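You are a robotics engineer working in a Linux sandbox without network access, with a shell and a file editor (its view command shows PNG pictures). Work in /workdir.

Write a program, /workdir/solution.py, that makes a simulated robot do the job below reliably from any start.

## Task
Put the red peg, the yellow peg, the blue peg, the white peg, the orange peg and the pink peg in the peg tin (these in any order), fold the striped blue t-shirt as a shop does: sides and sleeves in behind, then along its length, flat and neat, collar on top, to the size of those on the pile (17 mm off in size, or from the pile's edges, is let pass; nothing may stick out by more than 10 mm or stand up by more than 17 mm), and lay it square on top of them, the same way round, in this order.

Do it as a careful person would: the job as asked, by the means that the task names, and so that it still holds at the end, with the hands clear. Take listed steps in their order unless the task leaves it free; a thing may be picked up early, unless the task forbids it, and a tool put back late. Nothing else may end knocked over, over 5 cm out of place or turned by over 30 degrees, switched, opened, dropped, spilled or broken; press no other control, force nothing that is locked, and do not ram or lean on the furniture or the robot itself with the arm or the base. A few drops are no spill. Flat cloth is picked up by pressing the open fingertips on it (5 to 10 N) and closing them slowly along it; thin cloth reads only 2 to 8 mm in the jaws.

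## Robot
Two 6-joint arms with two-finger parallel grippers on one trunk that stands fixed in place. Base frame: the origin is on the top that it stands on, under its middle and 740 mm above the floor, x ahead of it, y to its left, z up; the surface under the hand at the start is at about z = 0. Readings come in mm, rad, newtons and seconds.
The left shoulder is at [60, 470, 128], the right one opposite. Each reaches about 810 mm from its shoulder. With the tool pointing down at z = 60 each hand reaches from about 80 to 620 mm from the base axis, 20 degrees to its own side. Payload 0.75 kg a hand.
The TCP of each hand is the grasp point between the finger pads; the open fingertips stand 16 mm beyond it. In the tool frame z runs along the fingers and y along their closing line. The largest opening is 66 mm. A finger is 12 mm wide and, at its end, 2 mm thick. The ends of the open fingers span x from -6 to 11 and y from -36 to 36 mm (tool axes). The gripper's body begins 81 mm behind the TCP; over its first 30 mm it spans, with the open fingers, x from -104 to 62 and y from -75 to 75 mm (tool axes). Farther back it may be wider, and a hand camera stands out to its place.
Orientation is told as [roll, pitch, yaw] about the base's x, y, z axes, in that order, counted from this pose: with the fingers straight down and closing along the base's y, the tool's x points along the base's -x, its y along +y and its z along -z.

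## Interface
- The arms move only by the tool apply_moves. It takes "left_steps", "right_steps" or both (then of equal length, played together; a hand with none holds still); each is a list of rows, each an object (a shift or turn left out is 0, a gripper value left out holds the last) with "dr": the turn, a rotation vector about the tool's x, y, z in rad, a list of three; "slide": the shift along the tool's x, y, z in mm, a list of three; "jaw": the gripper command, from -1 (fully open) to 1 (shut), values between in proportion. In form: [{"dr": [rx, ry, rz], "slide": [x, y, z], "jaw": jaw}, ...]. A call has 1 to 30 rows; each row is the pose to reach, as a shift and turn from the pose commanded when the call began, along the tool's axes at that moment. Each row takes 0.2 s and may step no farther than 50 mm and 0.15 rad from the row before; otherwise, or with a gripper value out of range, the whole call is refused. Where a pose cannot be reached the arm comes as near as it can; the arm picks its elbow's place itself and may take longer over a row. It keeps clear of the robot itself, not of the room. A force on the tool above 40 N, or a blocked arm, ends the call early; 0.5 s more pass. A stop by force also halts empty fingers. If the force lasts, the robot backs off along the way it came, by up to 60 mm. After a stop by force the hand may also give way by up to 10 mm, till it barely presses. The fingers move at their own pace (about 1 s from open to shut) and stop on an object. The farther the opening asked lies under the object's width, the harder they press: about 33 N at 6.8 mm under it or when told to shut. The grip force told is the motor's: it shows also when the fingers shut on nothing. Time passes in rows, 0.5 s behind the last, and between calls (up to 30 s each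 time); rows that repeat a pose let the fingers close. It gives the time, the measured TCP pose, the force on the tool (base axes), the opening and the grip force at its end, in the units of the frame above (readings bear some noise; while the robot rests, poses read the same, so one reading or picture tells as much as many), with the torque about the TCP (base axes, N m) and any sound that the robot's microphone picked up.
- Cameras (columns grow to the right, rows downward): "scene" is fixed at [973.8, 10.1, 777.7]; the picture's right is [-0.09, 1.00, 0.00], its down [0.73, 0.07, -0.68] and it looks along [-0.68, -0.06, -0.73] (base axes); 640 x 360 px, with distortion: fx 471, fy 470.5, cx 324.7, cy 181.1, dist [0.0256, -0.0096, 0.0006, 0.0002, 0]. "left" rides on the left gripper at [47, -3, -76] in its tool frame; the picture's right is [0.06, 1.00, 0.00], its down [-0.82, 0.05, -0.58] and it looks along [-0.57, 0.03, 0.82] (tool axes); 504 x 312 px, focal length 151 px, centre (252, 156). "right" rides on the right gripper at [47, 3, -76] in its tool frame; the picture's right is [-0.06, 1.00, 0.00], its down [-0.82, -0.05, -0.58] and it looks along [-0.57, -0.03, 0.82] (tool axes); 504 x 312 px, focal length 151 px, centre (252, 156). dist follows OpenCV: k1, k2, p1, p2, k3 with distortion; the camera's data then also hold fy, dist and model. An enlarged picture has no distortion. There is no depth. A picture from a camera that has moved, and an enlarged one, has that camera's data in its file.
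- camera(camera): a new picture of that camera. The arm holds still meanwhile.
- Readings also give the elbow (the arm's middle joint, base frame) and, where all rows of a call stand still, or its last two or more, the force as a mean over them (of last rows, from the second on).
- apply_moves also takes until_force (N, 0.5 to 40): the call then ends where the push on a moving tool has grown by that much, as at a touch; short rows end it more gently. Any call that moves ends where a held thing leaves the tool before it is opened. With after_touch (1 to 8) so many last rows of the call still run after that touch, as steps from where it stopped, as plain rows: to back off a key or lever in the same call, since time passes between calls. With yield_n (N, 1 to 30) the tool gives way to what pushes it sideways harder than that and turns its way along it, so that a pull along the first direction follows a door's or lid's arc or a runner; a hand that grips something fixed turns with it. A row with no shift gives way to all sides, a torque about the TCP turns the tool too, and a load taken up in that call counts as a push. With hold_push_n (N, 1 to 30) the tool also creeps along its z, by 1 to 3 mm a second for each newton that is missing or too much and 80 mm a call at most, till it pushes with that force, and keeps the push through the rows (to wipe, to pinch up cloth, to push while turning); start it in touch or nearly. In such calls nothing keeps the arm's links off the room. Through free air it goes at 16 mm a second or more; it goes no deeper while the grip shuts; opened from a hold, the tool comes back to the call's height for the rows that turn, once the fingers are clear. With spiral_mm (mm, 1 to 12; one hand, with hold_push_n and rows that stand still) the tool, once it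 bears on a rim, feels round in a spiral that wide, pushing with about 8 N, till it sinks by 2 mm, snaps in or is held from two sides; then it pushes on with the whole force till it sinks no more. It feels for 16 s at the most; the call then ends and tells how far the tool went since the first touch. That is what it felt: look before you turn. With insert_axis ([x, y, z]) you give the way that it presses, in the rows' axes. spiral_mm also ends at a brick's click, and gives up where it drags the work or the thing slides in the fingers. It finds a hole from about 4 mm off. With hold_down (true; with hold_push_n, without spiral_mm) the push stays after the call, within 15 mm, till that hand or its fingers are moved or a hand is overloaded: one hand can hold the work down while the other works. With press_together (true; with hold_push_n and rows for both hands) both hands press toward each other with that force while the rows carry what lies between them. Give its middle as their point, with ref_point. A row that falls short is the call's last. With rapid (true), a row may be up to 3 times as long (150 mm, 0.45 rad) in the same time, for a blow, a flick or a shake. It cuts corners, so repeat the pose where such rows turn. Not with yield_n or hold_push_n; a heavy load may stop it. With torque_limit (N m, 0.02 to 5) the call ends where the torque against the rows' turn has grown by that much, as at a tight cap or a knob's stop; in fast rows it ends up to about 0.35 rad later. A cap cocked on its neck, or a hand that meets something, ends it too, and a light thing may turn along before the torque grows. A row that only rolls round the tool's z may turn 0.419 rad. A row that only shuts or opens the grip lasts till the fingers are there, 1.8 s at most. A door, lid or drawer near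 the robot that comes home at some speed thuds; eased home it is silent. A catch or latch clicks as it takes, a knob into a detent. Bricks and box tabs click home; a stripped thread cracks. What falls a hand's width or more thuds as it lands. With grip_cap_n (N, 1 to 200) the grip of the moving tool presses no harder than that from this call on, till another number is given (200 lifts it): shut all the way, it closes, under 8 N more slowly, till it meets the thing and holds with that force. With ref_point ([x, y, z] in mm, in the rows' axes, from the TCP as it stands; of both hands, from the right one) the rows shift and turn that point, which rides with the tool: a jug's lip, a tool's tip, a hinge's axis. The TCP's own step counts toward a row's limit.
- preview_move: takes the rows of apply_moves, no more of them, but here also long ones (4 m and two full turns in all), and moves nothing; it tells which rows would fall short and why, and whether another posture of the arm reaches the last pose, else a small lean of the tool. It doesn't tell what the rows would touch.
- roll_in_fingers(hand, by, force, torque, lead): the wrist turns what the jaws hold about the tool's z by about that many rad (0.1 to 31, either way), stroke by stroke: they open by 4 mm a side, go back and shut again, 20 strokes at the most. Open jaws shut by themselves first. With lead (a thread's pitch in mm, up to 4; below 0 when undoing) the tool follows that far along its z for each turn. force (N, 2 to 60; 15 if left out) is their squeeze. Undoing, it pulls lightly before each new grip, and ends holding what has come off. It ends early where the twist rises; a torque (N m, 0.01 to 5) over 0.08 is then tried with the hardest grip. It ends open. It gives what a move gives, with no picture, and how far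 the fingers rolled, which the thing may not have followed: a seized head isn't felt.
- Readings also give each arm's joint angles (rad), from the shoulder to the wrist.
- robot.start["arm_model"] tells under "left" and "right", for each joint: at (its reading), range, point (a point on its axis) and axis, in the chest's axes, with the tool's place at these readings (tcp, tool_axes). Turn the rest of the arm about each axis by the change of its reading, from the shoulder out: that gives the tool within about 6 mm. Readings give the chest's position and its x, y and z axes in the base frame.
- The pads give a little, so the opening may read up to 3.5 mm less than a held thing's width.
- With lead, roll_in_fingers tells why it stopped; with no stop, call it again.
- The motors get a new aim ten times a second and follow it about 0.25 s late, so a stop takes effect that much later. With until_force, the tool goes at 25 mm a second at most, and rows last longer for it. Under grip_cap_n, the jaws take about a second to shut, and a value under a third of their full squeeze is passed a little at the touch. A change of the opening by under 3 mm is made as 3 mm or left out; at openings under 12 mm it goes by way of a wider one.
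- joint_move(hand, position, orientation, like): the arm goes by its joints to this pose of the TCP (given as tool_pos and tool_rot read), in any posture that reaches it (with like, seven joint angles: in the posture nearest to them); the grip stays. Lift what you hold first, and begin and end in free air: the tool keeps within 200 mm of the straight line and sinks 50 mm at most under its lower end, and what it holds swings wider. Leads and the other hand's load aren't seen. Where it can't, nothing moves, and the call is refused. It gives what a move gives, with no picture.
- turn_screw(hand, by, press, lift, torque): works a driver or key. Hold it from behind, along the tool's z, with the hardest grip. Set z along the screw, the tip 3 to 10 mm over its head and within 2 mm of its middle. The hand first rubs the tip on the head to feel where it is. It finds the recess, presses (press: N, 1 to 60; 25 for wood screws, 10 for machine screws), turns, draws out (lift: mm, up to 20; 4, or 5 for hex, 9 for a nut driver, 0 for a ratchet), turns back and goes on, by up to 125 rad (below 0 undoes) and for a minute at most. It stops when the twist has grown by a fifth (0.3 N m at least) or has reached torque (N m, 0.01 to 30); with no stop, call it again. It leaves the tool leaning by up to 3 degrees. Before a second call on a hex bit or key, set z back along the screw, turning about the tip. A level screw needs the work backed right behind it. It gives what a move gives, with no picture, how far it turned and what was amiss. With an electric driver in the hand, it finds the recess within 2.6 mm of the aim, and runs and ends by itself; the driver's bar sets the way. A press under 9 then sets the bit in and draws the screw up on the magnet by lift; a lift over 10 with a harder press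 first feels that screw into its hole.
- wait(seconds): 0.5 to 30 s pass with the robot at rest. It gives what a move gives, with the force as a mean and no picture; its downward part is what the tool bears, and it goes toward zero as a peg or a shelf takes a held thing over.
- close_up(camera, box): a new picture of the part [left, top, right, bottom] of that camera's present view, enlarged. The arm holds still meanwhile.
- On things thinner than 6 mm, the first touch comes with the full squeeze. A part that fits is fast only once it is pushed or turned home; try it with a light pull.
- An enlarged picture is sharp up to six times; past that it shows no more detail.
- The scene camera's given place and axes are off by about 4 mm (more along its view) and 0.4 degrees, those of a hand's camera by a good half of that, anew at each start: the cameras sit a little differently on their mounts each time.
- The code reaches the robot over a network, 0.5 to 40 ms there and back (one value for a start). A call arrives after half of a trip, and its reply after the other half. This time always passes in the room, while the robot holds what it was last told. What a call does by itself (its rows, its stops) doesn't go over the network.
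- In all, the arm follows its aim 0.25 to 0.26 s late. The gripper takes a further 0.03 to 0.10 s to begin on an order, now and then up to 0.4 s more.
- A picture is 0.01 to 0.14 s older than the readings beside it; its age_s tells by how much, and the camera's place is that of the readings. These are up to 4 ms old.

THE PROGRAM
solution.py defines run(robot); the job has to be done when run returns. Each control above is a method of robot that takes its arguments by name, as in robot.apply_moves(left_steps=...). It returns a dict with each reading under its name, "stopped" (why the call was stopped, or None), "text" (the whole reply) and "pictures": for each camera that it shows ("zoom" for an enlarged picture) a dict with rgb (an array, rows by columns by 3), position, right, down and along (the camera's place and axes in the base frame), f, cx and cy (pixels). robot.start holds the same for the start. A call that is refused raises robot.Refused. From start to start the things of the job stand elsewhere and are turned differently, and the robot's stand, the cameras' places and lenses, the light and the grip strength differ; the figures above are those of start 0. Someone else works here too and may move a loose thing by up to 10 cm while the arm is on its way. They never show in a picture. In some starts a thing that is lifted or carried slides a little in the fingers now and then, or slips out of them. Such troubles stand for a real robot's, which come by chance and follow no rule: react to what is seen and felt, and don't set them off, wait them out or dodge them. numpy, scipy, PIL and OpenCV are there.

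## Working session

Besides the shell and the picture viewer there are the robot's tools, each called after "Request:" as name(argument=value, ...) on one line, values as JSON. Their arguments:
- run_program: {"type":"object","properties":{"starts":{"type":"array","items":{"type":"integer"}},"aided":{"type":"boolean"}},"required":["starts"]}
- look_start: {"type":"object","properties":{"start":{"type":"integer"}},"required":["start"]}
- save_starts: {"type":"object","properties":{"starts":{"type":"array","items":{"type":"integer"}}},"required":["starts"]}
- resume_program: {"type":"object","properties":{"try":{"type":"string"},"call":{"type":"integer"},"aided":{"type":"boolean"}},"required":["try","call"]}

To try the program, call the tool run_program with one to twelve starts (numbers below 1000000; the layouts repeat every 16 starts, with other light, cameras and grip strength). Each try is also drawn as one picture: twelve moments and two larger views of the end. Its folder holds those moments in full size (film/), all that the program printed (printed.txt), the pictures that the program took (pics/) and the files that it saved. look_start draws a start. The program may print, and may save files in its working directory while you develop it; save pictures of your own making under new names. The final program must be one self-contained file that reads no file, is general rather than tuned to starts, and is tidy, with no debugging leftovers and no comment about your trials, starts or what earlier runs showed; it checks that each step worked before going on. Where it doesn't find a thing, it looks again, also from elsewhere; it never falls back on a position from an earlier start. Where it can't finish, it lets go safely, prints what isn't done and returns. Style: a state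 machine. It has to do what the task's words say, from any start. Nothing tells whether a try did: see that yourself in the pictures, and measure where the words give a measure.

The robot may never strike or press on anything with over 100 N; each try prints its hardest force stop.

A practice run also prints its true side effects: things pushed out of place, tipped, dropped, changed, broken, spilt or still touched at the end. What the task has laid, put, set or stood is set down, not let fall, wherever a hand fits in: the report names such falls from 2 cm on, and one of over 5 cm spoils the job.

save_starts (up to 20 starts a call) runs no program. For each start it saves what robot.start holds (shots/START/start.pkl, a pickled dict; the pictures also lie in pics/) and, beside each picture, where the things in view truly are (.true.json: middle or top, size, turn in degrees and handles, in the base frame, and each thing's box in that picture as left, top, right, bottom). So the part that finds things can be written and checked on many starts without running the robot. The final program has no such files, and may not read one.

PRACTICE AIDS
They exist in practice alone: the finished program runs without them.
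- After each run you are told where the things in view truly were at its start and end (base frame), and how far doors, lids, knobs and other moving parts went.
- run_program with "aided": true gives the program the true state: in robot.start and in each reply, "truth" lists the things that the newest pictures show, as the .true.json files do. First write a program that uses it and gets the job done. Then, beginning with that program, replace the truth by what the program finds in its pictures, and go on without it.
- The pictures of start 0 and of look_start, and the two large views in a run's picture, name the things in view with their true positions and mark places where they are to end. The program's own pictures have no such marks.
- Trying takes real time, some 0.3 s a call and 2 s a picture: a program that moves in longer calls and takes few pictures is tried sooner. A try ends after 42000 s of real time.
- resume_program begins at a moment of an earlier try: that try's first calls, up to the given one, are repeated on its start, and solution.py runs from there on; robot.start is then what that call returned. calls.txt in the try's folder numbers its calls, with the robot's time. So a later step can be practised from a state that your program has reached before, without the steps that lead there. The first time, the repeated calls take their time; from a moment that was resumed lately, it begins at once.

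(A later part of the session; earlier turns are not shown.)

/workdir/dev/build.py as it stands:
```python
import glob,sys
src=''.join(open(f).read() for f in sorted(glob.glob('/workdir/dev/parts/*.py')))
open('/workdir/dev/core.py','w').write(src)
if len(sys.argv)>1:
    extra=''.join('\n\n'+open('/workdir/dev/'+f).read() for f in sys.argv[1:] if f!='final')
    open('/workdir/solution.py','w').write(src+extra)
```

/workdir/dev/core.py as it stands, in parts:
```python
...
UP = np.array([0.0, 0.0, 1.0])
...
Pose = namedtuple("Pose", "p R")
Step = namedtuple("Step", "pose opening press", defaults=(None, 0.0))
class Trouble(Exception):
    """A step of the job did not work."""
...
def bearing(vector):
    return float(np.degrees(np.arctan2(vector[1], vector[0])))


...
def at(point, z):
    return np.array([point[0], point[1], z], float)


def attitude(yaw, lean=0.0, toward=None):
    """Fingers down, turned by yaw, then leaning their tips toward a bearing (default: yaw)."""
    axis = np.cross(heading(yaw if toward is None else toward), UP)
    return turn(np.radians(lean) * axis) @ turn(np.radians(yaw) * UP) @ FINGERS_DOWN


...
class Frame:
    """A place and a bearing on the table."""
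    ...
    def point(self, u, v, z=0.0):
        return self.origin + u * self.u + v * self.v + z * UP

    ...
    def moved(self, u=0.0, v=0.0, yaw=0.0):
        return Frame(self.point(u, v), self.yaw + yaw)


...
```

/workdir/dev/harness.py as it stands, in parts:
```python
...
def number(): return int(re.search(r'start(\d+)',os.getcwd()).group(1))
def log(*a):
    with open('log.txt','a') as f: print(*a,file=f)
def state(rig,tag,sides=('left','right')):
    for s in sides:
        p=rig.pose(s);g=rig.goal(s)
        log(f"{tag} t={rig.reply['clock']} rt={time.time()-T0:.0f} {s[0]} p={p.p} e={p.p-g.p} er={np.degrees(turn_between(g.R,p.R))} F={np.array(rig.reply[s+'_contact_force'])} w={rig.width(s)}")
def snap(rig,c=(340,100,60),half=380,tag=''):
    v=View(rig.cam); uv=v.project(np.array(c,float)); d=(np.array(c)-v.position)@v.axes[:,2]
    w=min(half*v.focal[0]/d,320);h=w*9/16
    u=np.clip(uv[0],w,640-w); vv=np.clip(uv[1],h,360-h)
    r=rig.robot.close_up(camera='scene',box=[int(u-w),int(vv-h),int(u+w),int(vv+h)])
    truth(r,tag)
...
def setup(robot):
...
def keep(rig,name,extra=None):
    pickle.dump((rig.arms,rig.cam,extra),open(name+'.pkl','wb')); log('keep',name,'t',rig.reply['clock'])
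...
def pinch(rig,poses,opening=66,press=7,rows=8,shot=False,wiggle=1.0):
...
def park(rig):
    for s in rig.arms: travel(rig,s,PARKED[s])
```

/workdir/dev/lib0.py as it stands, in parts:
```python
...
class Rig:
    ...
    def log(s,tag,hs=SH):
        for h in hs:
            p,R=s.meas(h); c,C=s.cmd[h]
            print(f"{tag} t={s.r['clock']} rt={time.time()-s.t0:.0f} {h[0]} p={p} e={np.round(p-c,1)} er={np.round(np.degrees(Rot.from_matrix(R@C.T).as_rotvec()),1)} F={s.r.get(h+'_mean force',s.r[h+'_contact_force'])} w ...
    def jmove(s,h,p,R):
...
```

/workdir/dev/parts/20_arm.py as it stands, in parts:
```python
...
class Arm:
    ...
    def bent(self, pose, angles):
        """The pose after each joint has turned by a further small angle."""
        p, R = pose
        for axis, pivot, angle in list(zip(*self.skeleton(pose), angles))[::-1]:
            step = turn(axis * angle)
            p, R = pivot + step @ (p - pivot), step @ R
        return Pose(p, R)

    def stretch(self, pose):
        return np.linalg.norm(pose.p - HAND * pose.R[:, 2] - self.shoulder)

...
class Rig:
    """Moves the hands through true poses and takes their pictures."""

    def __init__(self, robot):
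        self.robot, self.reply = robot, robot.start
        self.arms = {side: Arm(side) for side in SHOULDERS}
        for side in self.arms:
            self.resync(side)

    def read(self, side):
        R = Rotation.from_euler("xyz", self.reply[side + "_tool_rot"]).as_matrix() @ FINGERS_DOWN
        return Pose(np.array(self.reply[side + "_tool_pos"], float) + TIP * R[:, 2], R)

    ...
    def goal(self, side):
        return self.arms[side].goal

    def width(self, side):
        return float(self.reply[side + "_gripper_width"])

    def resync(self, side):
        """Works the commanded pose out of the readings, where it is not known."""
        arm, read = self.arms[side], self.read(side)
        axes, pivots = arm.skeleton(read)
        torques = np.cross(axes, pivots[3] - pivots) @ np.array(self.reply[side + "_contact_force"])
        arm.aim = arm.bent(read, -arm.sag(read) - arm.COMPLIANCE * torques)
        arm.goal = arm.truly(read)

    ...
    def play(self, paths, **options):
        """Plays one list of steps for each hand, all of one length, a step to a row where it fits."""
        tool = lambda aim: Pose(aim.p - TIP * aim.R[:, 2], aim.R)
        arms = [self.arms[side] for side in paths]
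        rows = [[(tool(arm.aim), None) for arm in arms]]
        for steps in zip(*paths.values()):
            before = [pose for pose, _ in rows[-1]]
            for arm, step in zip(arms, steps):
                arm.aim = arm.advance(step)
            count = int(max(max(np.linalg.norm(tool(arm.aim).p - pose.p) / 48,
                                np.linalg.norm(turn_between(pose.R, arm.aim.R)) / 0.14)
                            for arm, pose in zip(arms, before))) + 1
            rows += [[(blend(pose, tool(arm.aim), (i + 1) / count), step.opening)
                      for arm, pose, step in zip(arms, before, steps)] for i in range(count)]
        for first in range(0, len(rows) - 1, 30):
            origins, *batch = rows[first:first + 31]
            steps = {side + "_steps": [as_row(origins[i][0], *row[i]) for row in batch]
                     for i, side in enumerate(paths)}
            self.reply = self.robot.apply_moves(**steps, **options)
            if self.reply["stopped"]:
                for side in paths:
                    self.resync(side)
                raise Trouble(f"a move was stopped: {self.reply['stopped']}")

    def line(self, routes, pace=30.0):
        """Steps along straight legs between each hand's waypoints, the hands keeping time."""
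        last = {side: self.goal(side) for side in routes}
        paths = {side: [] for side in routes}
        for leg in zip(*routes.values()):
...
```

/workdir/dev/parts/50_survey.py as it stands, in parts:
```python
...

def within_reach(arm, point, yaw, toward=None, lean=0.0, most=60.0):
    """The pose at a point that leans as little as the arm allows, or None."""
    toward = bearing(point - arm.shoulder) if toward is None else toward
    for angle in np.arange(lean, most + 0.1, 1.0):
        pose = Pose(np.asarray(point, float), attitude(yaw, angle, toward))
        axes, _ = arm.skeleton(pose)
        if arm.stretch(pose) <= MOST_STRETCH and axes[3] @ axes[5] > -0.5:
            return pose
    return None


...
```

View /workdir/dev/m0.png

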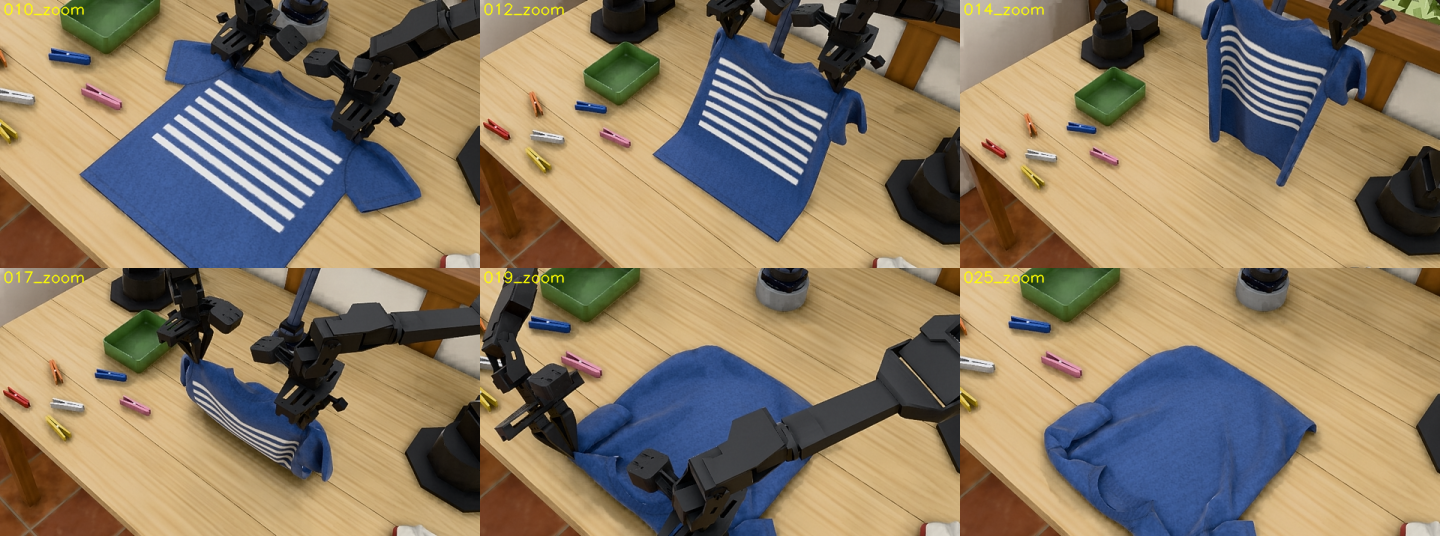

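View /workdir/dev/m1.png

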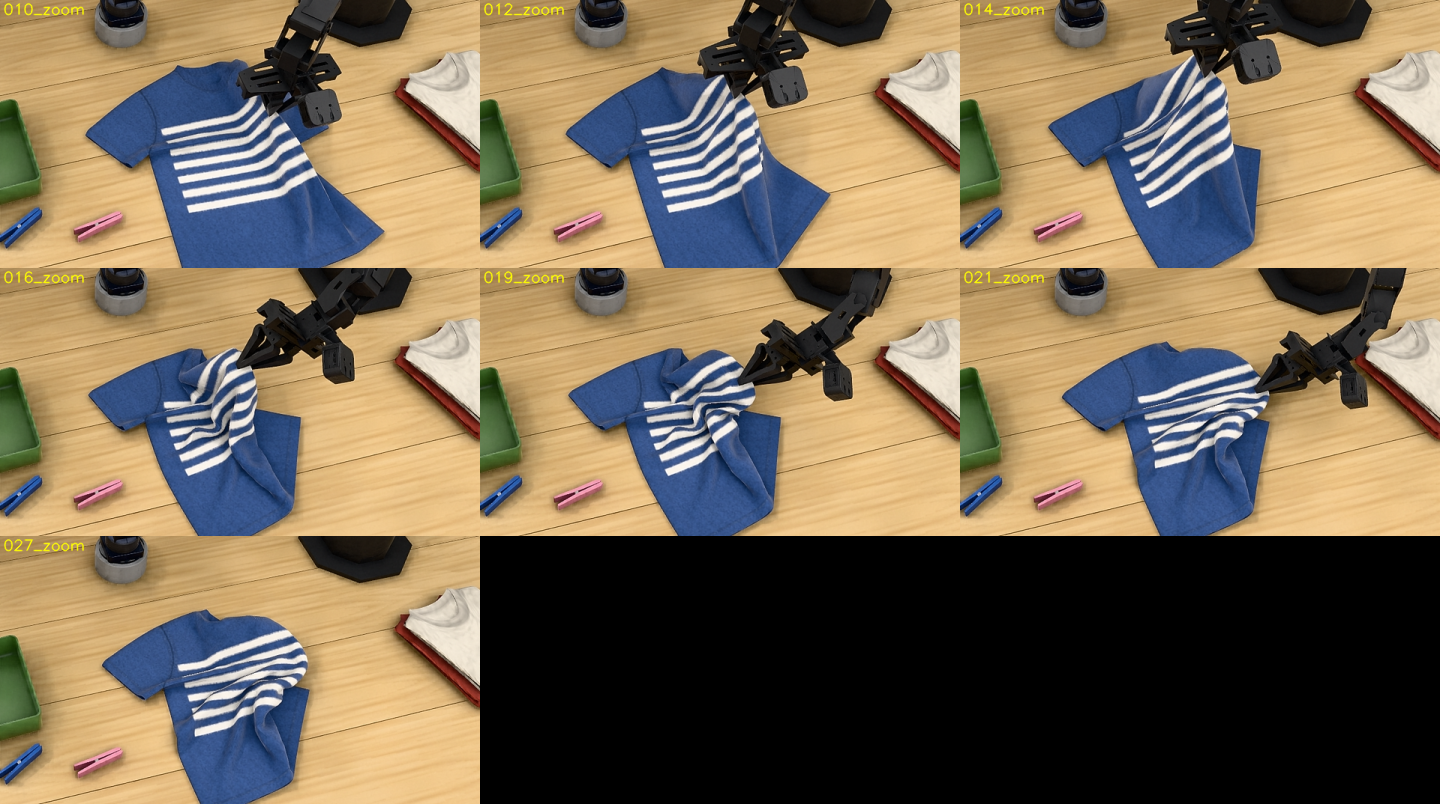

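View /workdir/dev/m.png

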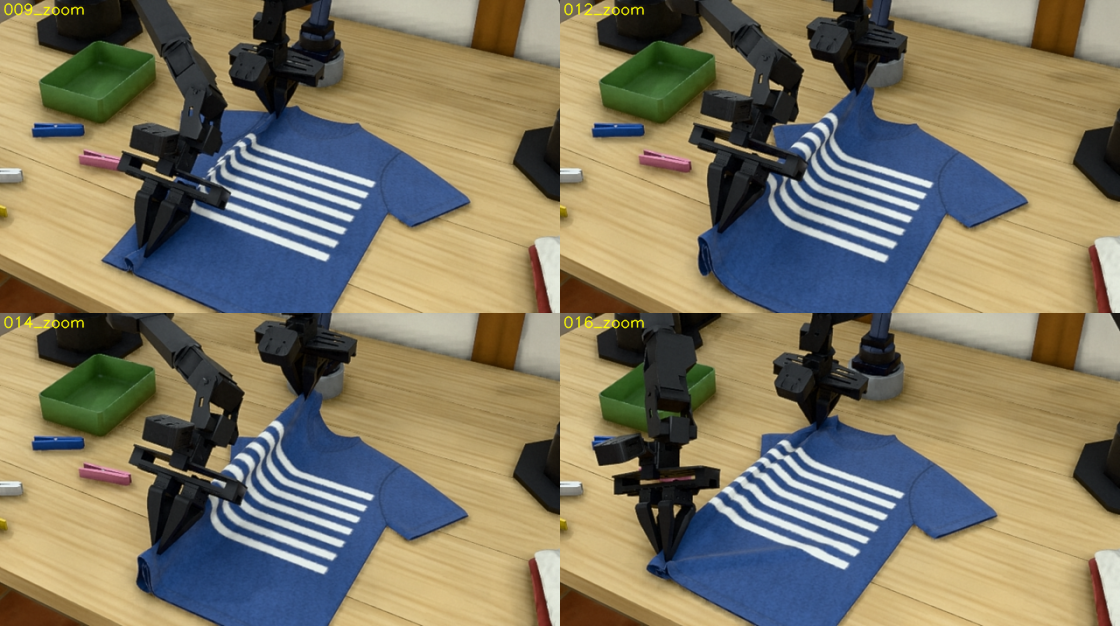

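```bash
cd /workdir/dev; cat > dry.py <<'EOF'
"""dry.py start [start...] : runs solution.py against a kinematic stand-in to catch crashes and reach trouble"""
import sys,os,pickle,runpy,tempfile,json,numpy as np,copy
from scipy.spatial.transform import Rotation as Ro
FD=np.diag([-1.,1,-1]); SH={'left':np.array([60,470,128.]),'right':np.array([60,-470,128.])}
class Fake:
    class Refused(Exception): pass
    def __init__(s,n):
        s.start=pickle.load(open(f'/workdir/shots/{n%16}/start.pkl','rb')); s.t=0; s.calls=0; s.pics=0
        s.P={h:(np.array(s.start[h+'_tool_pos'],float),Ro.from_euler('xyz',s.start[h+'_tool_rot']).as_matrix()@FD) for h in SH}; s.w={h:66. for h in SH}
        import glob
        tj=json.load(open(glob.glob(f'/workdir/shots/{n%16}/pics/*scene.true.json')[0])); s.truth=tj if isinstance(tj,list) else next(v for v in tj.values() if isinstance(v,list))
        s.start['truth']=s.truth
    def rep(s):
        s.calls+=1; r={'stopped':None,'text':'','clock':round(s.t,1),'pictures':{},'truth':s.truth}
        for h,(p,R) in s.P.items():
            r[h+'_tool_pos']=p.tolist(); r[h+'_tool_rot']=Ro.from_matrix(R@FD).as_euler('xyz').tolist(); r[h+'_contact_force']=[0,0,0]; r[h+'_gripper_width']=max(s.w[h],4.5); r[h+'_gripper_force']=0
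        return r
    def chk(s,h,p,R):
        w=p-200*R[:,2]; d=np.linalg.norm(w-SH[h])
        if d>596: print('  REACH',s.calls,h,p.round(),round(d))
        low=min((p+R@[x,y,-81])[2] for x in(-104,62) for y in(-75,75))
        if low<0: print('  BODY LOW',s.calls,h,p.round(),round(low))
    def apply_moves(s,left_steps=None,right_steps=None,**k):
        n=0
        for h,st in(('left',left_steps),('right',right_steps)):
            if not st: continue
            assert 1<=len(st)<=30; n=len(st); p0,R0=s.P[h]; lp,lR=p0,R0
            for r in st:
                p=p0+R0@np.array(r.get('slide',[0,0,0])); R=R0@Ro.from_rotvec(r.get('dr',[0,0,0])).as_matrix()
                assert np.linalg.norm(p-lp)<=50 and Ro.from_matrix(R@lR.T).magnitude()<=.15
                s.chk(h,p,R); lp,lR=p,R
                if 'jaw' in r: s.w[h]=33*(1-r['jaw'])
            s.P[h]=(lp,lR)
        s.t+=.2*n+.5; return s.rep()
    def joint_move(s,hand,position,orientation,like=None):
        s.P[hand]=(np.array(position),Ro.from_euler('xyz',orientation).as_matrix()@FD); s.chk(hand,*s.P[hand]); s.t+=2; return s.rep()
    def wait(s,seconds): s.t+=seconds; return s.rep()
    def camera(s,camera): r=s.rep(); s.pics+=1; r['pictures']={camera:s.start['pictures'][camera]}; return r
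    def close_up(s,camera,box): r=s.rep(); s.pics+=1; r['pictures']={'zoom':s.start['pictures'][camera]}; return r
for n in map(int,sys.argv[1:]):
    d=tempfile.mkdtemp(suffix=f'_start{n}'); os.chdir(d); f=Fake(n)
    runpy.run_path('/workdir/solution.py')['run'](f); print(n,'ok',f.calls,'calls',round(f.t),'s',f.pics,'pics',d)
EOF
python3 - <<'EOF'
import json,glob,numpy as np
for n in range(16):
    T={}
    for f in glob.glob(f'/workdir/shots/{n}/pics/*.true.json'):
        t=json.load(open(f)); t=t if isinstance(t,list) else next(v for v in t.values() if isinstance(v,list))
        for x in t: T.setdefault(x['name'],x)
    if n==0: print(T.keys(), T.get('peg tin'))
    sh=T['striped blue t-shirt']; h=np.mean(sh['own_corners'][:2],0)
    tin=T.get('peg tin'); s=''
    if tin:
        c=np.array(tin['centre'][:2]); a=np.radians([v for k,v in tin.items() if 'turn' in k or 'yaw' in k][0]); u=np.array([np.cos(a),np.sin(a)]); v=np.array([-u[1],u[0]])
        C=np.array([c+i*u*65+j*v*85 for i in(-1,1) for j in(-1,1)]); C=C[np.argsort(-C[:,1])][:2]; s=f'tin {c} {np.degrees(a):.0f} near {C.round().tolist()}'
    p=T.get('folded cream t-shirt')
    print(n,h[:2],s,'pile',p and (p['centre'][:2],[v for k,v in p.items() if 'turn' in k or 'yaw' in k]))
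EOF
```

```text
dict_keys(['peg', 'tin', 'striped blue t-shirt', 'peg tin']) {'name': 'peg tin', 'centre': [216.0, -165.0, 25.0], 'size': [130.0, 170.0, 50.0], 'yaw': 92.0, 'tilt': 0, 'foot_top_z': [0.0, 50.0], 'box': [240, 122, 306, 190]}
0 [565.5 199.5] tin [ 216. -165.] 92 near [[299.0, -97.0], [129.0, -103.0]] pile None
1 [544.5 142.5] tin [ 210. -227.] 117 near [[256.0, -130.0], [105.0, -208.0]] pile None
2 [565.5 199.5] tin [ 279. -174.] 126 near [[310.0, -71.0], [172.0, -171.0]] pile None
3 [565.5 199.5] tin [ 292. -224.] 122 near [[330.0, -124.0], [185.0, -214.0]] pile None
4 [565.5 199.5] tin [ 201. -198.] 83 near [[125.0, -123.0], [293.0, -144.0]] pile None
5 [615.5 149.5] tin [ 282. -254.] 125 near [[314.0, -152.0], [175.0, -250.0]] pile None
6 [569.5 139.5] tin [ 319. -237.] 55 near [[287.0, -135.0], [426.0, -233.0]] pile None
7 [615.5  99.5] tin [ 334. -294.] 100 near [[406.0, -215.0], [239.0, -245.0]] pile None
8 [565.5 199.5] tin [ 223. -184.] 65 near [[173.0, -89.0], [328.0, -161.0]] pile None
9 [598. 139.] tin [ 250. -209.] 102 near [[320.0, -128.0], [153.0, -163.0]] pile None
10 [565.5 199.5] tin [ 200. -184.] 89 near [[116.0, -118.0], [286.0, -120.0]] pile None
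11 [565.  199.5] tin [ 293. -233.] 61 near [[250.0, -135.0], [399.0, -217.0]] pile None
12 [565.5  99.5] tin [ 244. -294.] 93 near [[325.0, -225.0], [156.0, -234.0]] pile ([354.0, 540.0], [106.0])
13 [638.5 146.5] tin [ 357. -237.] 78 near [[287.0, -156.0], [454.0, -191.0]] pile None
14 [565.  199.5] tin [ 265. -208.] 89 near [[181.0, -142.0], [351.0, -144.0]] pile None
15 [565.5 149.5] tin [ 174. -209.] 83 near [[98.0, -134.0], [266.0, -155.0]] pile None
```

```bash
cd /workdir/dev; python3 - <<'EOF'
s=open('parts/20_arm.py').read()
s=s.replace('''                raise Trouble(f"a move was stopped: {self.reply['stopped']}")
''','''                raise Trouble(f"a move was stopped: {self.reply['stopped']}")
        if any(np.linalg.norm(self.pose(side).p - self.goal(side).p) > 35 for side in paths):
            for side in paths:
                self.resync(side)
            raise Trouble("a hand fell short of its goal: " + self.reply["text"][:600])
''')
open('parts/20_arm.py','w').write(s)
s=open('parts/50_survey.py').read()
s=s.replace("lean=0.0, most=60.0","lean=0.0, most=85.0")
open('parts/50_survey.py','w').write(s)
EOF
python3 build.py
cat >> harness.py <<'EOF'
def pinch_pose(arm,point,yaw):
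    """fingers level on the table, closing across yaw as nearly as reach allows"""
    best=None
    for dy in np.arange(-45,46,3.):
        for lean in np.arange(-50,51,2.):
            cost=(dy/12)**2+(lean/35)**2
            if best and cost>=best[0]: continue
            pose=Pose(point,attitude(yaw+dy,lean))
            if arm.stretch(pose)<=584: best=(cost,pose,yaw+dy,lean)
    log('  pinch pose',arm.side,point,best[2:]); return best[1],best[2]
def shirt_truth(rig):
    r=rig.robot.camera(camera='scene'); return [t for t in r['truth'] if 'striped' in t['name']][0]
class Hold:
    def __init__(s,rig,points,yaws,opening,press=7,rows=5):
        s.rig=rig; s.P={};s.yaw={}
        for h,p in points.items(): s.P[h],s.yaw[h]=pinch_pose(rig.arms[h],p,yaws[h])
        pinch(rig,s.P,opening,press,rows)
        s.base={h:at(p,0) for h,p in points.items()}
        if len(points)==2:
            d=s.base['left']-s.base['right']; d/=np.linalg.norm(d); s.base['left']+=2*d; s.base['right']-=2*d
    def poses(s,d,z):
        return {h:within_reach(s.rig.arms[h],b+d+z*UP,s.yaw[h]) for h,b in s.base.items()}
    def go(s,way,*w,pace=25,side=np.zeros(3)):
        Q=[s.poses(a[0]*way+(a[2] if len(a)>2 else 0)*side,a[1]) for a in w]; s.rig.go({h:[q[h] for q in Q] for h in s.P},pace=pace)
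    def drop(s,opening,sweep=None):
        rig=s.rig; rig.play({h:[Step(rig.goal(h),opening)] for h in s.P})
        if sweep is not None: rig.go({h:[within_reach(rig.arms[h],rig.goal(h).p+sweep,s.yaw[h])] for h in s.P},pace=15)
        rig.go({h:[within_reach(rig.arms[h],rig.goal(h).p+70*UP,s.yaw[h])] for h in s.P},pace=25)
EOF
cat > /workdir/solution.py <<'EOF'
import sys; sys.path.insert(0,'/workdir/dev')
from harness import *
def grab(rig,shirt,sg,op):
    return Hold(rig,{'right':shirt.point(-403,sg*95,3),'left':shirt.point(-22,sg*95,3)},{'right':shirt.yaw,'left':shirt.yaw},op)
def fold_under(rig,shirt,sg,op,drag,sweep):
    H=grab(rig,shirt,sg,op); out=sg*shirt.v; e=drag-25
    H.go(out,(0,12),(-55+e*.5,80),(-140+e,165)); state(rig,'top'); snap(rig)
    H.go(out,(-45+e,75)); snap(rig)
    H.go(out,(10+e,22),(drag,12)); state(rig,'laid'); snap(rig)
    H.drop(op,out*35 if sweep else None); park(rig); snap(rig)
def zlay(rig,shirt,op,zr,run1):
    H=grab(rig,shirt,-1,op); v=shirt.v
    H.go(v,(0,12),(30,100),(20,250),(10,350),pace=30); state(rig,'top'); snap(rig,(350,100,150),450)
    H.go(v,(10+run1*.55,245)); snap(rig,(350,100,100),450)
    H.go(v,(10+run1,zr)); state(rig,'turn'); snap(rig,(350,100,100),450)
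    H.go(v,(10+run1-zr+65,75)); snap(rig)
    H.go(v,(10+run1-zr+10,22),(10+run1-zr-10,12)); state(rig,'laid'); snap(rig)
    H.drop(op,-v*35); park(rig); snap(rig)
def half(rig,strip,op):
    H=Hold(rig,{'right':strip.point(-218,-62,6),'left':strip.point(-218,62,6)},{'right':strip.yaw+90,'left':strip.yaw-90},op); snap(rig)
    H.go(strip.u,(0,20),(-30,120),(-60,235)); state(rig,'top'); snap(rig,(350,50,100),450)
    H.go(strip.u,(60,115)); snap(rig)
    H.go(strip.u,(150,35),(175,22)); state(rig,'laid'); snap(rig)
    H.drop(op,strip.u*35); park(rig); snap(rig)
def run(robot):
    rig,shirt=setup(robot); n=number()
    if n in(12,28):
        op=40 if n==12 else 30
        fold_under(rig,shirt,-1,op,70,n==12); keep(rig,'a',shirt)
        t=shirt_truth(rig); c=np.array(t['own_corners']); d=c[1]-c[2]
        yaw=bearing(d)-bearing([346,-86]); f=Frame(c[1]+[0,10,0],yaw).moved(0,-166.5); log('frame',f.origin,f.yaw)
        fold_under(rig,f,1,op,25,n==12); strip=f.moved(0,25+op/2-5)
    else:
        if n==44: zlay(rig,shirt,40,171,185); strip=shirt.moved(0,195-171-10-15)
        if n==60: zlay(rig,shirt,40,150,215); strip=shirt.moved(0,225-150-10-15)
    keep(rig,'b',strip)
    half(rig,strip,50); keep(rig,'c',strip)
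EOF
python3 dry.py 44 60 12 | awk '!s[$1 $2 $3]++' | head -30
```

```text
44 ok 41 calls 52 s 11 pics /tmp/tmpl9_h1ddq_start44
  REACH 23 right [352.  86. 101.] 599Traceback (most recent call last):
  File "/workdir/dev/dry.py", line 42, in <module>
    runpy.run_path('/workdir/solution.py')['run'](f); print(n,'ok',f.calls,'calls',round(f.t),'s',f.pics,'pics',d)
    ~~~~~~~~~~~~~~~~~~~~~~~~~~~~~~~~~~~~~~~~~~~~~^^^
  File "/workdir/solution.py", line 37, in run
    half(rig,strip,50); keep(rig,'c',strip)
    ~~~~^^^^^^^^^^^^^^
  File "/workdir/solution.py", line 24, in half
    H.drop(op,strip.u*35); park(rig); snap(rig)
    ~~~~~~^^^^^^^^^^^^^^^
  File "/workdir/dev/harness.py", line 89, in drop
    rig.go({h:[within_reach(rig.arms[h],rig.goal(h).p+70*UP,s.yaw[h])] for h in s.P},pace=25)
    ~~~~~~^^^^^^^^^^^^^^^^^^^^^^^^^^^^^^^^^^^^^^^^^^^^^^^^^^^^^^^^^^^^^^^^^^^^^^^^^^^^^^^^^^^
  File "/workdir/dev/core.py", line 259, in go
    self.play(self.line(routes, pace), **options)
    ~~~~~~~~~^^^^^^^^^^^^^^^^^^^^^^^^^^^^^^^^^^^^
  File "/workdir/dev/core.py", line 240, in play
    raise Trouble("a hand fell short of its goal: " + self.reply["text"][:600])
core.Trouble: a hand fell short of its goal: 
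```

```bash
cd /workdir/dev; python3 - <<'EOF'
s=open('dry.py').read()
s=s.replace("        for h,(p,R) in s.P.items():\n","        for h,(p,R) in s.P.items():\n            A=core.Arm(h); q=core.Pose(p+16*R[:,2],R); p,R=A.bent(q,A.sag(q)); p=p-16*R[:,2]\n")
s=s.replace("FD=np.diag","sys.path.insert(0,'/workdir/dev'); import core\nFD=np.diag")
s=s.replace("if d>596","if d>600")
open('dry.py','w').write(s)
EOF
python3 dry.py 44 60 12 28| awk '!s[$1 $2 $3]++' | head -30
```

```text
Traceback (most recent call last):
  File "/workdir/dev/dry.py", line 44, in <module>
    runpy.run_path('/workdir/solution.py')['run'](f); print(n,'ok',f.calls,'calls',round(f.t),'s',f.pics,'pics',d)
    ~~~~~~~~~~~~~~~~~~~~~~~~~~~~~~~~~~~~~~~~~~~~~^^^
  File "/workdir/solution.py", line 34, in run
    if n==44: zlay(rig,shirt,40,171,185); strip=shirt.moved(0,195-171-10-15)
              ~~~~^^^^^^^^^^^^^^^^^^^^^^
  File "/workdir/solution.py", line 12, in zlay
    H=grab(rig,shirt,-1,op); v=shirt.v
  File "/workdir/solution.py", line 4, in grab
    return Hold(rig,{'right':shirt.point(-403,sg*95,3),'left':shirt.point(-22,sg*95,3)},{'right':shirt.yaw,'left':shirt.yaw},op)
  File "/workdir/dev/harness.py", line 78, in __init__
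    pinch(rig,s.P,opening,press,rows)
    ~~~~~^^^^^^^^^^^^^^^^^^^^^^^^^^^^
  File "/workdir/dev/harness.py", line 51, in pinch
    rig.play({s:[Step(raised(p,5)),Step(p),Step(p,None,press/2),Step(p,None,press),Step(p,None,press)] for s,p in poses.items()}); state(rig,'press',poses)
    ~~~~~~~~^^^^^^^^^^^^^^^^^^^^^^^^^^^^^^^^^^^^^^^^^^^^^^^^^^^^^^^^^^^^^^^^^^^^^^^^^^^^^^^^^^^^^^^^^^^^^^^^^^^^^^^^^^^^^^^^^^^^^
  File "/workdir/dev/core.py", line 240, in play
    raise Trouble("a hand fell short of its goal: " + self.reply["text"][:600])
core.Trouble: a hand fell short of its goal: 
```

```bash
cd /workdir/dev; python3 - <<'EOF'
s=open('parts/20_arm.py').read()
s=s.replace("> 35 for side in paths):","> 35 + 5 * steps[-1].press\n               for side, steps in paths.items()):")
open('parts/20_arm.py','w').write(s)
EOF
python3 build.py; python3 dry.py 44 60 12 28| awk '!s[$1 $2 $3]++' | head -30
```

```text
44 ok 41 calls 52 s 11 pics /tmp/tmpiurgbius_start44
60 ok 41 calls 52 s 11 pics /tmp/tmpm_y7cs_z_start60
12 ok 55 calls 70 s 14 pics /tmp/tmpqkr1uxv3_start12
  REACH 35 right [353.  73. 102.] 601
28 ok 53 calls 68 s 14 pics /tmp/tmpoj_96mu__start28
```

Request:
run_program(starts=[12,28,44,60], aided=true)

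```text
start 12: the program crashed; ended at 56 s after 40 calls; force stops 0; side effects: none; picture: runs/009_start12/film.png
truly, at the start (base frame, mm): peg middle [578.0, -381.0, 8.0], turned 97.0 degrees; tin top [244.0, -294.0, 4.0], turned 93.0 degrees; peg middle [569.0, -241.0, 8.0], turned -92.0 degrees; peg middle [377.0, -272.0, 8.0], turned 120.0 degrees; peg middle [512.0, -274.0, 8.0], turned 120.0 degrees; peg middle [462.0, -386.0, 8.0], turned -113.0 degrees; peg middle [406.0, -155.0, 8.0], turned 101.0 degrees; striped blue t-shirt middle [334.0, 100.0, 2.0], its own corners (two of the hem, then the upper outer ends) [[565.0, -67.0, 2.0], [566.0, 266.0, 2.0], [219.0, 352.0, 3.0], [219.0, -152.0, 3.0]], the middle of its top edge [131.0, 100.0, 2.0], 100% lying open; folded cream t-shirt middle [354.0, 540.0, 31.0], turned 106.0 degrees; peg tin middle [244.0, -294.0, 25.0], turned 93.0 degrees; folded red t-shirt middle [345.0, 529.0, 10.0], turned 104.0 degrees
truly, at the end (base frame, mm): peg middle [578.0, -381.0, 8.0], turned 97.0 degrees; tin top [244.0, -294.0, 4.0], turned 93.0 degrees; peg middle [569.0, -241.0, 8.0], turned -92.0 degrees; peg middle [377.0, -272.0, 8.0], turned 120.0 degrees; peg middle [512.0, -274.0, 8.0], turned 120.0 degrees; peg middle [462.0, -386.0, 8.0], turned -113.0 degrees; peg middle [406.0, -155.0, 8.0], turned 101.0 degrees; striped blue t-shirt middle [353.0, 53.0, 6.0], its own corners (two of the hem, then the upper outer ends) [[578.0, -6.0, 2.0], [582.0, 96.0, 1.0], [230.0, 11.0, 5.0], [239.0, 70.0, 2.0]], the middle of its top edge [155.0, 69.0, 2.0], 59% lying open; peg tin middle [244.0, -294.0, 25.0], turned 93.0 degrees; folded red t-shirt middle [345.0, 529.0, 10.0], turned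 104.0 degrees; folded cream t-shirt middle [354.0, 540.0, 31.0], turned 106.0 degrees
.p - TIP * aim.R[:, 2]).tolist(), orientation=angles.tolist(),
        ^^^^^^^^^^^^^^^^^^^^^^^^^^^^^^^^^^^^^^^^^^^^^^^^^^^^^^^^^^^^^^^^^^^^^^^^^^^^^^^^^^^^^^
        like=[0.0, 0.0, 0.0, 1.5, 0.0, 1.4, 0.0])
        ^^^^^^^^^^^^^^^^^^^^^^^^^^^^^^^^^^^^^^^^^
           ~~~~~~~~~~~~^^
Refused: it found no way there; nothing moved

During handling of the above exception, another exception occurred:

Traceback (most recent call last):
  File "solution.py", line 37, in run
    half(rig,strip,50); keep(rig,'c',strip)
    ~~~~^^^^^^^^^^^^^^
  File "solution.py", line 20, in half
    H=Hold(rig,{'right':strip.point(-218,-62,6),'left':strip.point(-218,62,6)},{'right':strip.yaw+90,'left':strip.yaw-90},op); snap(rig)
  File "/workdir/dev/harness.py", line 78, in __init__
    pinch(rig,s.P,opening,press,rows)
    ~~~~~^^^^^^^^^^^^^^^^^^^^^^^^^^^^
  File "/workdir/dev/harness.py", line 47, in pinch
    for s,p in poses.items(): travel(rig,s,raised(p,70))
                              ~~~~~~^^^^^^^^^^^^^^^^^^^^
  File "/workdir/dev/harness.py", line 45, in travel
    log('jump refused',s,str(e)[:100]); rig.go({s:[p]},pace=45)
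                                        ~~~~~~^^^^^^^^^^^^^^^^^
  File "/workdir/dev/core.py", line 260, in go
    self.play(self.line(routes, pace), **options)
    ~~~~~~~~~^^^^^^^^^^^^^^^^^^^^^^^^^^^^^^^^^^^^
  File "/workdir/dev/core.py", line 241, in play
    raise Trouble("a hand fell short of its goal: " + self.reply["text"][:600])
core.Trouble: a hand fell short of its goal: clock: 56.1
left_tool_pos: [369.8, 159.6, 116.9]
left_tool_rot: [-0.009, -0.084, -1.386]
left_contact_force: [-4.0, 15.2, 5.6]
left_ft_torque: [-1.76, 0.09, 0.26]
left_gripper_width: 40.2
left_gripper_force: 0.2
left_joint angles: [0.761, 0.274, 0.0, 1.583, 0.059, 1.223, -0.644]
left_elbow: [160.1, 375.1, 400.9]
left hand out of reach, approached as far as the arm can: row 11 (row 11: the arm would meet the other arm; short by 7.0 mm and 0.017 rad)
right_tool_pos: [377.4, -32.8, 86.2]
right_tool_rot: [-0.045, 0.103, 1.51]
right_contact_force: [-1.7, -9.9, -3.7]
right_ft_torque: [0.87, -0.19, 0

start 28: the program crashed; ended at 53 s after 38 calls; force stops 0; side effects: none; picture: runs/009_start28/film.png
truly, at the start (base frame, mm): peg middle [578.0, -381.0, 8.0], turned 97.0 degrees; tin top [244.0, -294.0, 4.0], turned 93.0 degrees; peg middle [569.0, -241.0, 8.0], turned -92.0 degrees; peg middle [377.0, -272.0, 8.0], turned 120.0 degrees; peg middle [512.0, -274.0, 8.0], turned 120.0 degrees; peg middle [462.0, -386.0, 8.0], turned -113.0 degrees; peg middle [406.0, -155.0, 8.0], turned 101.0 degrees; striped blue t-shirt middle [334.0, 100.0, 2.0], its own corners (two of the hem, then the upper outer ends) [[565.0, -67.0, 2.0], [566.0, 266.0, 2.0], [219.0, 352.0, 3.0], [219.0, -152.0, 3.0]], the middle of its top edge [131.0, 100.0, 2.0], 100% lying open; folded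 cream t-shirt middle [354.0, 540.0, 31.0], turned 106.0 degrees; folded red t-shirt middle [345.0, 529.0, 10.0], turned 104.0 degrees; peg tin middle [244.0, -294.0, 25.0], turned 93.0 degrees
truly, at the end (base frame, mm): peg middle [578.0, -381.0, 8.0], turned 97.0 degrees; tin top [244.0, -294.0, 4.0], turned 93.0 degrees; peg middle [569.0, -241.0, 8.0], turned -92.0 degrees; peg middle [377.0, -272.0, 8.0], turned 120.0 degrees; peg middle [512.0, -274.0, 8.0], turned 120.0 degrees; peg middle [462.0, -386.0, 8.0], turned -113.0 degrees; peg middle [406.0, -155.0, 8.0], turned 101.0 degrees; striped blue t-shirt middle [338.0, 46.0, 7.0], its own corners (two of the hem, then the upper outer ends) [[567.0, -18.0, 2.0], [564.0, 97.0, 2.0], [209.0, 71.0, 1.0], [226.0, 59.0, 1.0]], the middle of its top edge [143.0, 48.0, 2.0], 59% lying open; peg tin middle [244.0, -294.0, 25.0], turned 93.0 degrees; folded red t-shirt middle [345.0, 529.0, 10.0], turned 104.0 degrees; folded cream t-shirt middle [354.0, 540.0, 31.0], turned 106.0 degrees
.p - TIP * aim.R[:, 2]).tolist(), orientation=angles.tolist(),
        ^^^^^^^^^^^^^^^^^^^^^^^^^^^^^^^^^^^^^^^^^^^^^^^^^^^^^^^^^^^^^^^^^^^^^^^^^^^^^^^^^^^^^^
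        like=[0.0, 0.0, 0.0, 1.5, 0.0, 1.4, 0.0])
        ^^^^^^^^^^^^^^^^^^^^^^^^^^^^^^^^^^^^^^^^^
           ~~~~~~~~~~~~^^
Refused: it found no way there; nothing moved

During handling of the above exception, another exception occurred:

Traceback (most recent call last):
  File "solution.py", line 37, in run
    half(rig,strip,50); keep(rig,'c',strip)
    ~~~~^^^^^^^^^^^^^^
  File "solution.py", line 20, in half
    H=Hold(rig,{'right':strip.point(-218,-62,6),'left':strip.point(-218,62,6)},{'right':strip.yaw+90,'left':strip.yaw-90},op); snap(rig)
  File "/workdir/dev/harness.py", line 78, in __init__
    pinch(rig,s.P,opening,press,rows)
    ~~~~~^^^^^^^^^^^^^^^^^^^^^^^^^^^^
  File "/workdir/dev/harness.py", line 47, in pinch
    for s,p in poses.items(): travel(rig,s,raised(p,70))
                              ~~~~~~^^^^^^^^^^^^^^^^^^^^
  File "/workdir/dev/harness.py", line 45, in travel
    log('jump refused',s,str(e)[:100]); rig.go({s:[p]},pace=45)
                                        ~~~~~~^^^^^^^^^^^^^^^^^
  File "/workdir/dev/core.py", line 260, in go
    self.play(self.line(routes, pace), **options)
    ~~~~~~~~~^^^^^^^^^^^^^^^^^^^^^^^^^^^^^^^^^^^^
  File "/workdir/dev/core.py", line 241, in play
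    raise Trouble("a hand fell short of its goal: " + self.reply["text"][:600])
core.Trouble: a hand fell short of its goal: clock: 53.1
left_tool_pos: [351.8, 160.8, 118.3]
left_tool_rot: [-0.012, -0.082, -1.368]
left_contact_force: [-4.0, 17.8, 6.4]
left_ft_torque: [-2.24, 0.18, 0.36]
left_gripper_width: 30.4
left_gripper_force: 0.1
left_joint angles: [0.789, 0.229, 0.0, 1.644, 0.059, 1.208, -0.6]
left_elbow: [149.0, 381.1, 406.9]
left hand out of reach, approached as far as the arm can: row 11 (row 11: the arm would meet the other arm; short by 6.0 mm and 0.017 rad)
right_tool_pos: [358.4, -27.6, 85.6]
right_tool_rot: [-0.045, 0.103, 1.527]
right_contact_force: [-2.4, -12.0, -4.4]
right_ft_torque: [1.07, -0.27, 0

start 44: the program crashed; ended at 37 s after 26 calls; force stops 0; side effects: none; picture: runs/009_start44/film.png
truly, at the start (base frame, mm): peg middle [578.0, -381.0, 8.0], turned 97.0 degrees; tin top [244.0, -294.0, 4.0], turned 93.0 degrees; peg middle [569.0, -241.0, 8.0], turned -92.0 degrees; peg middle [377.0, -272.0, 8.0], turned 120.0 degrees; peg middle [512.0, -274.0, 8.0], turned 120.0 degrees; peg middle [462.0, -386.0, 8.0], turned -113.0 degrees; peg middle [406.0, -155.0, 8.0], turned 101.0 degrees; striped blue t-shirt middle [334.0, 100.0, 2.0], its own corners (two of the hem, then the upper outer ends) [[565.0, -67.0, 2.0], [566.0, 266.0, 2.0], [219.0, 352.0, 3.0], [219.0, -152.0, 3.0]], the middle of its top edge [131.0, 100.0, 2.0], 100% lying open; folded cream t-shirt middle [354.0, 540.0, 31.0], turned 106.0 degrees; folded red t-shirt middle [345.0, 529.0, 10.0], turned 104.0 degrees; peg tin middle [244.0, -294.0, 25.0], turned 93.0 degrees
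truly, at the end (base frame, mm): peg middle [578.0, -381.0, 8.0], turned 97.0 degrees; tin top [244.0, -294.0, 4.0], turned 93.0 degrees; peg middle [569.0, -241.0, 8.0], turned -92.0 degrees; peg middle [377.0, -272.0, 8.0], turned 120.0 degrees; peg middle [512.0, -274.0, 8.0], turned 120.0 degrees; peg middle [462.0, -386.0, 8.0], turned -113.0 degrees; peg middle [406.0, -155.0, 8.0], turned 101.0 degrees; striped blue t-shirt middle [333.0, 82.0, 7.0], its own corners (two of the hem, then the upper outer ends) [[562.0, 57.0, 2.0], [558.0, 83.0, 2.0], [221.0, 13.0, 1.0], [218.0, 145.0, 6.0]], the middle of its top edge [135.0, 92.0, 2.0], 49% lying open; folded red t-shirt middle [345.0, 529.0, 10.0], turned 104.0 degrees; folded cream t-shirt middle [354.0, 540.0, 31.0], turned 106.0 degrees; peg tin middle [244.0, -294.0, 25.0], turned 93.0 degrees
.p - TIP * aim.R[:, 2]).tolist(), orientation=angles.tolist(),
        ^^^^^^^^^^^^^^^^^^^^^^^^^^^^^^^^^^^^^^^^^^^^^^^^^^^^^^^^^^^^^^^^^^^^^^^^^^^^^^^^^^^^^^
        like=[0.0, 0.0, 0.0, 1.5, 0.0, 1.4, 0.0])
        ^^^^^^^^^^^^^^^^^^^^^^^^^^^^^^^^^^^^^^^^^
           ~~~~~~~~~~~~^^
Refused: it found no way there; nothing moved

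During handling of the above exception, another exception occurred:

Traceback (most recent call last):
  File "solution.py", line 37, in run
    half(rig,strip,50); keep(rig,'c',strip)
    ~~~~^^^^^^^^^^^^^^
  File "solution.py", line 20, in half
    H=Hold(rig,{'right':strip.point(-218,-62,6),'left':strip.point(-218,62,6)},{'right':strip.yaw+90,'left':strip.yaw-90},op); snap(rig)
  File "/workdir/dev/harness.py", line 78, in __init__
    pinch(rig,s.P,opening,press,rows)
    ~~~~~^^^^^^^^^^^^^^^^^^^^^^^^^^^^
  File "/workdir/dev/harness.py", line 47, in pinch
    for s,p in poses.items(): travel(rig,s,raised(p,70))
                              ~~~~~~^^^^^^^^^^^^^^^^^^^^
  File "/workdir/dev/harness.py", line 45, in travel
    log('jump refused',s,str(e)[:100]); rig.go({s:[p]},pace=45)
                                        ~~~~~~^^^^^^^^^^^^^^^^^
  File "/workdir/dev/core.py", line 260, in go
    self.play(self.line(routes, pace), **options)
    ~~~~~~~~~^^^^^^^^^^^^^^^^^^^^^^^^^^^^^^^^^^^^
  File "/workdir/dev/core.py", line 241, in play
    raise Trouble("a hand fell short of its goal: " + self.reply["text"][:600])
core.Trouble: a hand fell short of its goal: clock: 36.9
left_tool_pos: [376.5, 217.7, 110.1]
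left_tool_rot: [-0.004, -0.065, -1.321]
left_contact_force: [-0.5, 29.5, 5.8]
left_ft_torque: [-3.16, 0.75, 0.99]
left_gripper_width: 39.8
left_gripper_force: 0.2
left_joint angles: [0.651, 0.183, 0.0, 1.737, 0.045, 1.175, -0.688]
left_elbow: [149.9, 400.9, 411.8]
left hand out of reach, approached as far as the arm can: row 12 (row 12: the arm would meet the other arm; short by 27.0 mm and 0.105 rad)
right_tool_pos: [375.9, 10.8, 80.8]
right_tool_rot: [-0.035, 0.01, 1.518]
right_contact_force: [-12.3, -34.5, -7.1]
right_ft_torque: [2.49, -0.81,

start 60: the program crashed; ended at 36 s after 26 calls; force stops 0; side effects: none; picture: runs/009_start60/film.png
truly, at the start (base frame, mm): peg middle [578.0, -381.0, 8.0], turned 97.0 degrees; tin top [244.0, -294.0, 4.0], turned 93.0 degrees; peg middle [569.0, -241.0, 8.0], turned -92.0 degrees; peg middle [377.0, -272.0, 8.0], turned 120.0 degrees; peg middle [512.0, -274.0, 8.0], turned 120.0 degrees; peg middle [462.0, -386.0, 8.0], turned -113.0 degrees; peg middle [406.0, -155.0, 8.0], turned 101.0 degrees; striped blue t-shirt middle [334.0, 100.0, 2.0], its own corners (two of the hem, then the upper outer ends) [[565.0, -67.0, 2.0], [566.0, 266.0, 2.0], [219.0, 352.0, 3.0], [219.0, -152.0, 3.0]], the middle of its top edge [131.0, 100.0, 2.0], 100% lying open; folded cream t-shirt middle [354.0, 540.0, 31.0], turned 106.0 degrees; folded red t-shirt middle [345.0, 529.0, 10.0], turned 104.0 degrees; peg tin middle [244.0, -294.0, 25.0], turned 93.0 degrees
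truly, at the end (base frame, mm): peg middle [578.0, -381.0, 8.0], turned 97.0 degrees; tin top [244.0, -294.0, 4.0], turned 93.0 degrees; peg middle [569.0, -241.0, 8.0], turned -92.0 degrees; peg middle [377.0, -272.0, 8.0], turned 120.0 degrees; peg middle [512.0, -274.0, 8.0], turned 120.0 degrees; peg middle [462.0, -386.0, 8.0], turned -113.0 degrees; peg middle [406.0, -155.0, 8.0], turned 101.0 degrees; striped blue t-shirt middle [335.0, 121.0, 7.0], its own corners (two of the hem, then the upper outer ends) [[565.0, 110.0, 7.0], [560.0, 102.0, 2.0], [225.0, 21.0, 3.0], [222.0, 190.0, 8.0]], the middle of its top edge [137.0, 137.0, 2.0], 46% lying open; folded red t-shirt middle [345.0, 529.0, 10.0], turned 104.0 degrees; folded cream t-shirt middle [354.0, 540.0, 31.0], turned 106.0 degrees; peg tin middle [244.0, -294.0, 25.0], turned 93.0 degrees
Traceback (most recent call last):
  File "/workdir/dev/harness.py", line 43, in travel
    try: rig.jump(s,p)
         ~~~~~~~~^^^^^
  File "/workdir/dev/core.py", line 206, in jump
    self.reply = self.robot.joint_move(
                 ~~~~~~~~~~~~~~~~~~~~~^
Refused: it found no way there; nothing moved

During handling of the above exception, another exception occurred:

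Traceback (most recent call last):
  File "solution.py", line 37, in run
    half(rig,strip,50); keep(rig,'c',strip)
    ~~~~^^^^^^^^^^^^^^
  File "solution.py", line 20, in half
    H=Hold(rig,{'right':strip.point(-218,-62,6),'left':strip.point(-218,62,6)},{'right':strip.yaw+90,'left':strip.yaw-90},op); snap(rig)
  File "/workdir/dev/harness.py", line 78, in __init__
    pinch(rig,s.P,opening,press,rows)
    ~~~~~^^^^^^^^^^^^^^^^^^^^^^^^^^^^
  File "/workdir/dev/harness.py", line 47, in pinch
    for s,p in poses.items(): travel(rig,s,raised(p,70))
                              ~~~~~~^^^^^^^^^^^^^^^^^^^^
  File "/workdir/dev/harness.py", line 45, in travel
    log('jump refused',s,str(e)[:100]); rig.go({s:[p]},pace=45)
                                        ~~~~~~^^^^^^^^^^^^^^^^^
  File "/workdir/dev/core.py", line 260, in go
    self.play(self.line(routes, pace), **options)
    ~~~~~~~~~^^^^^^^^^^^^^^^^^^^^^^^^^^^^^^^^^^^^
  File "/workdir/dev/core.py", line 236, in play
    raise Trouble(f"a move was stopped: {self.reply['stopped']}")
core.Trouble: a move was stopped: stopped in row 11 (left hand): the arm was blocked (hand on the other arm); the commanded pose is now the measured one
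```

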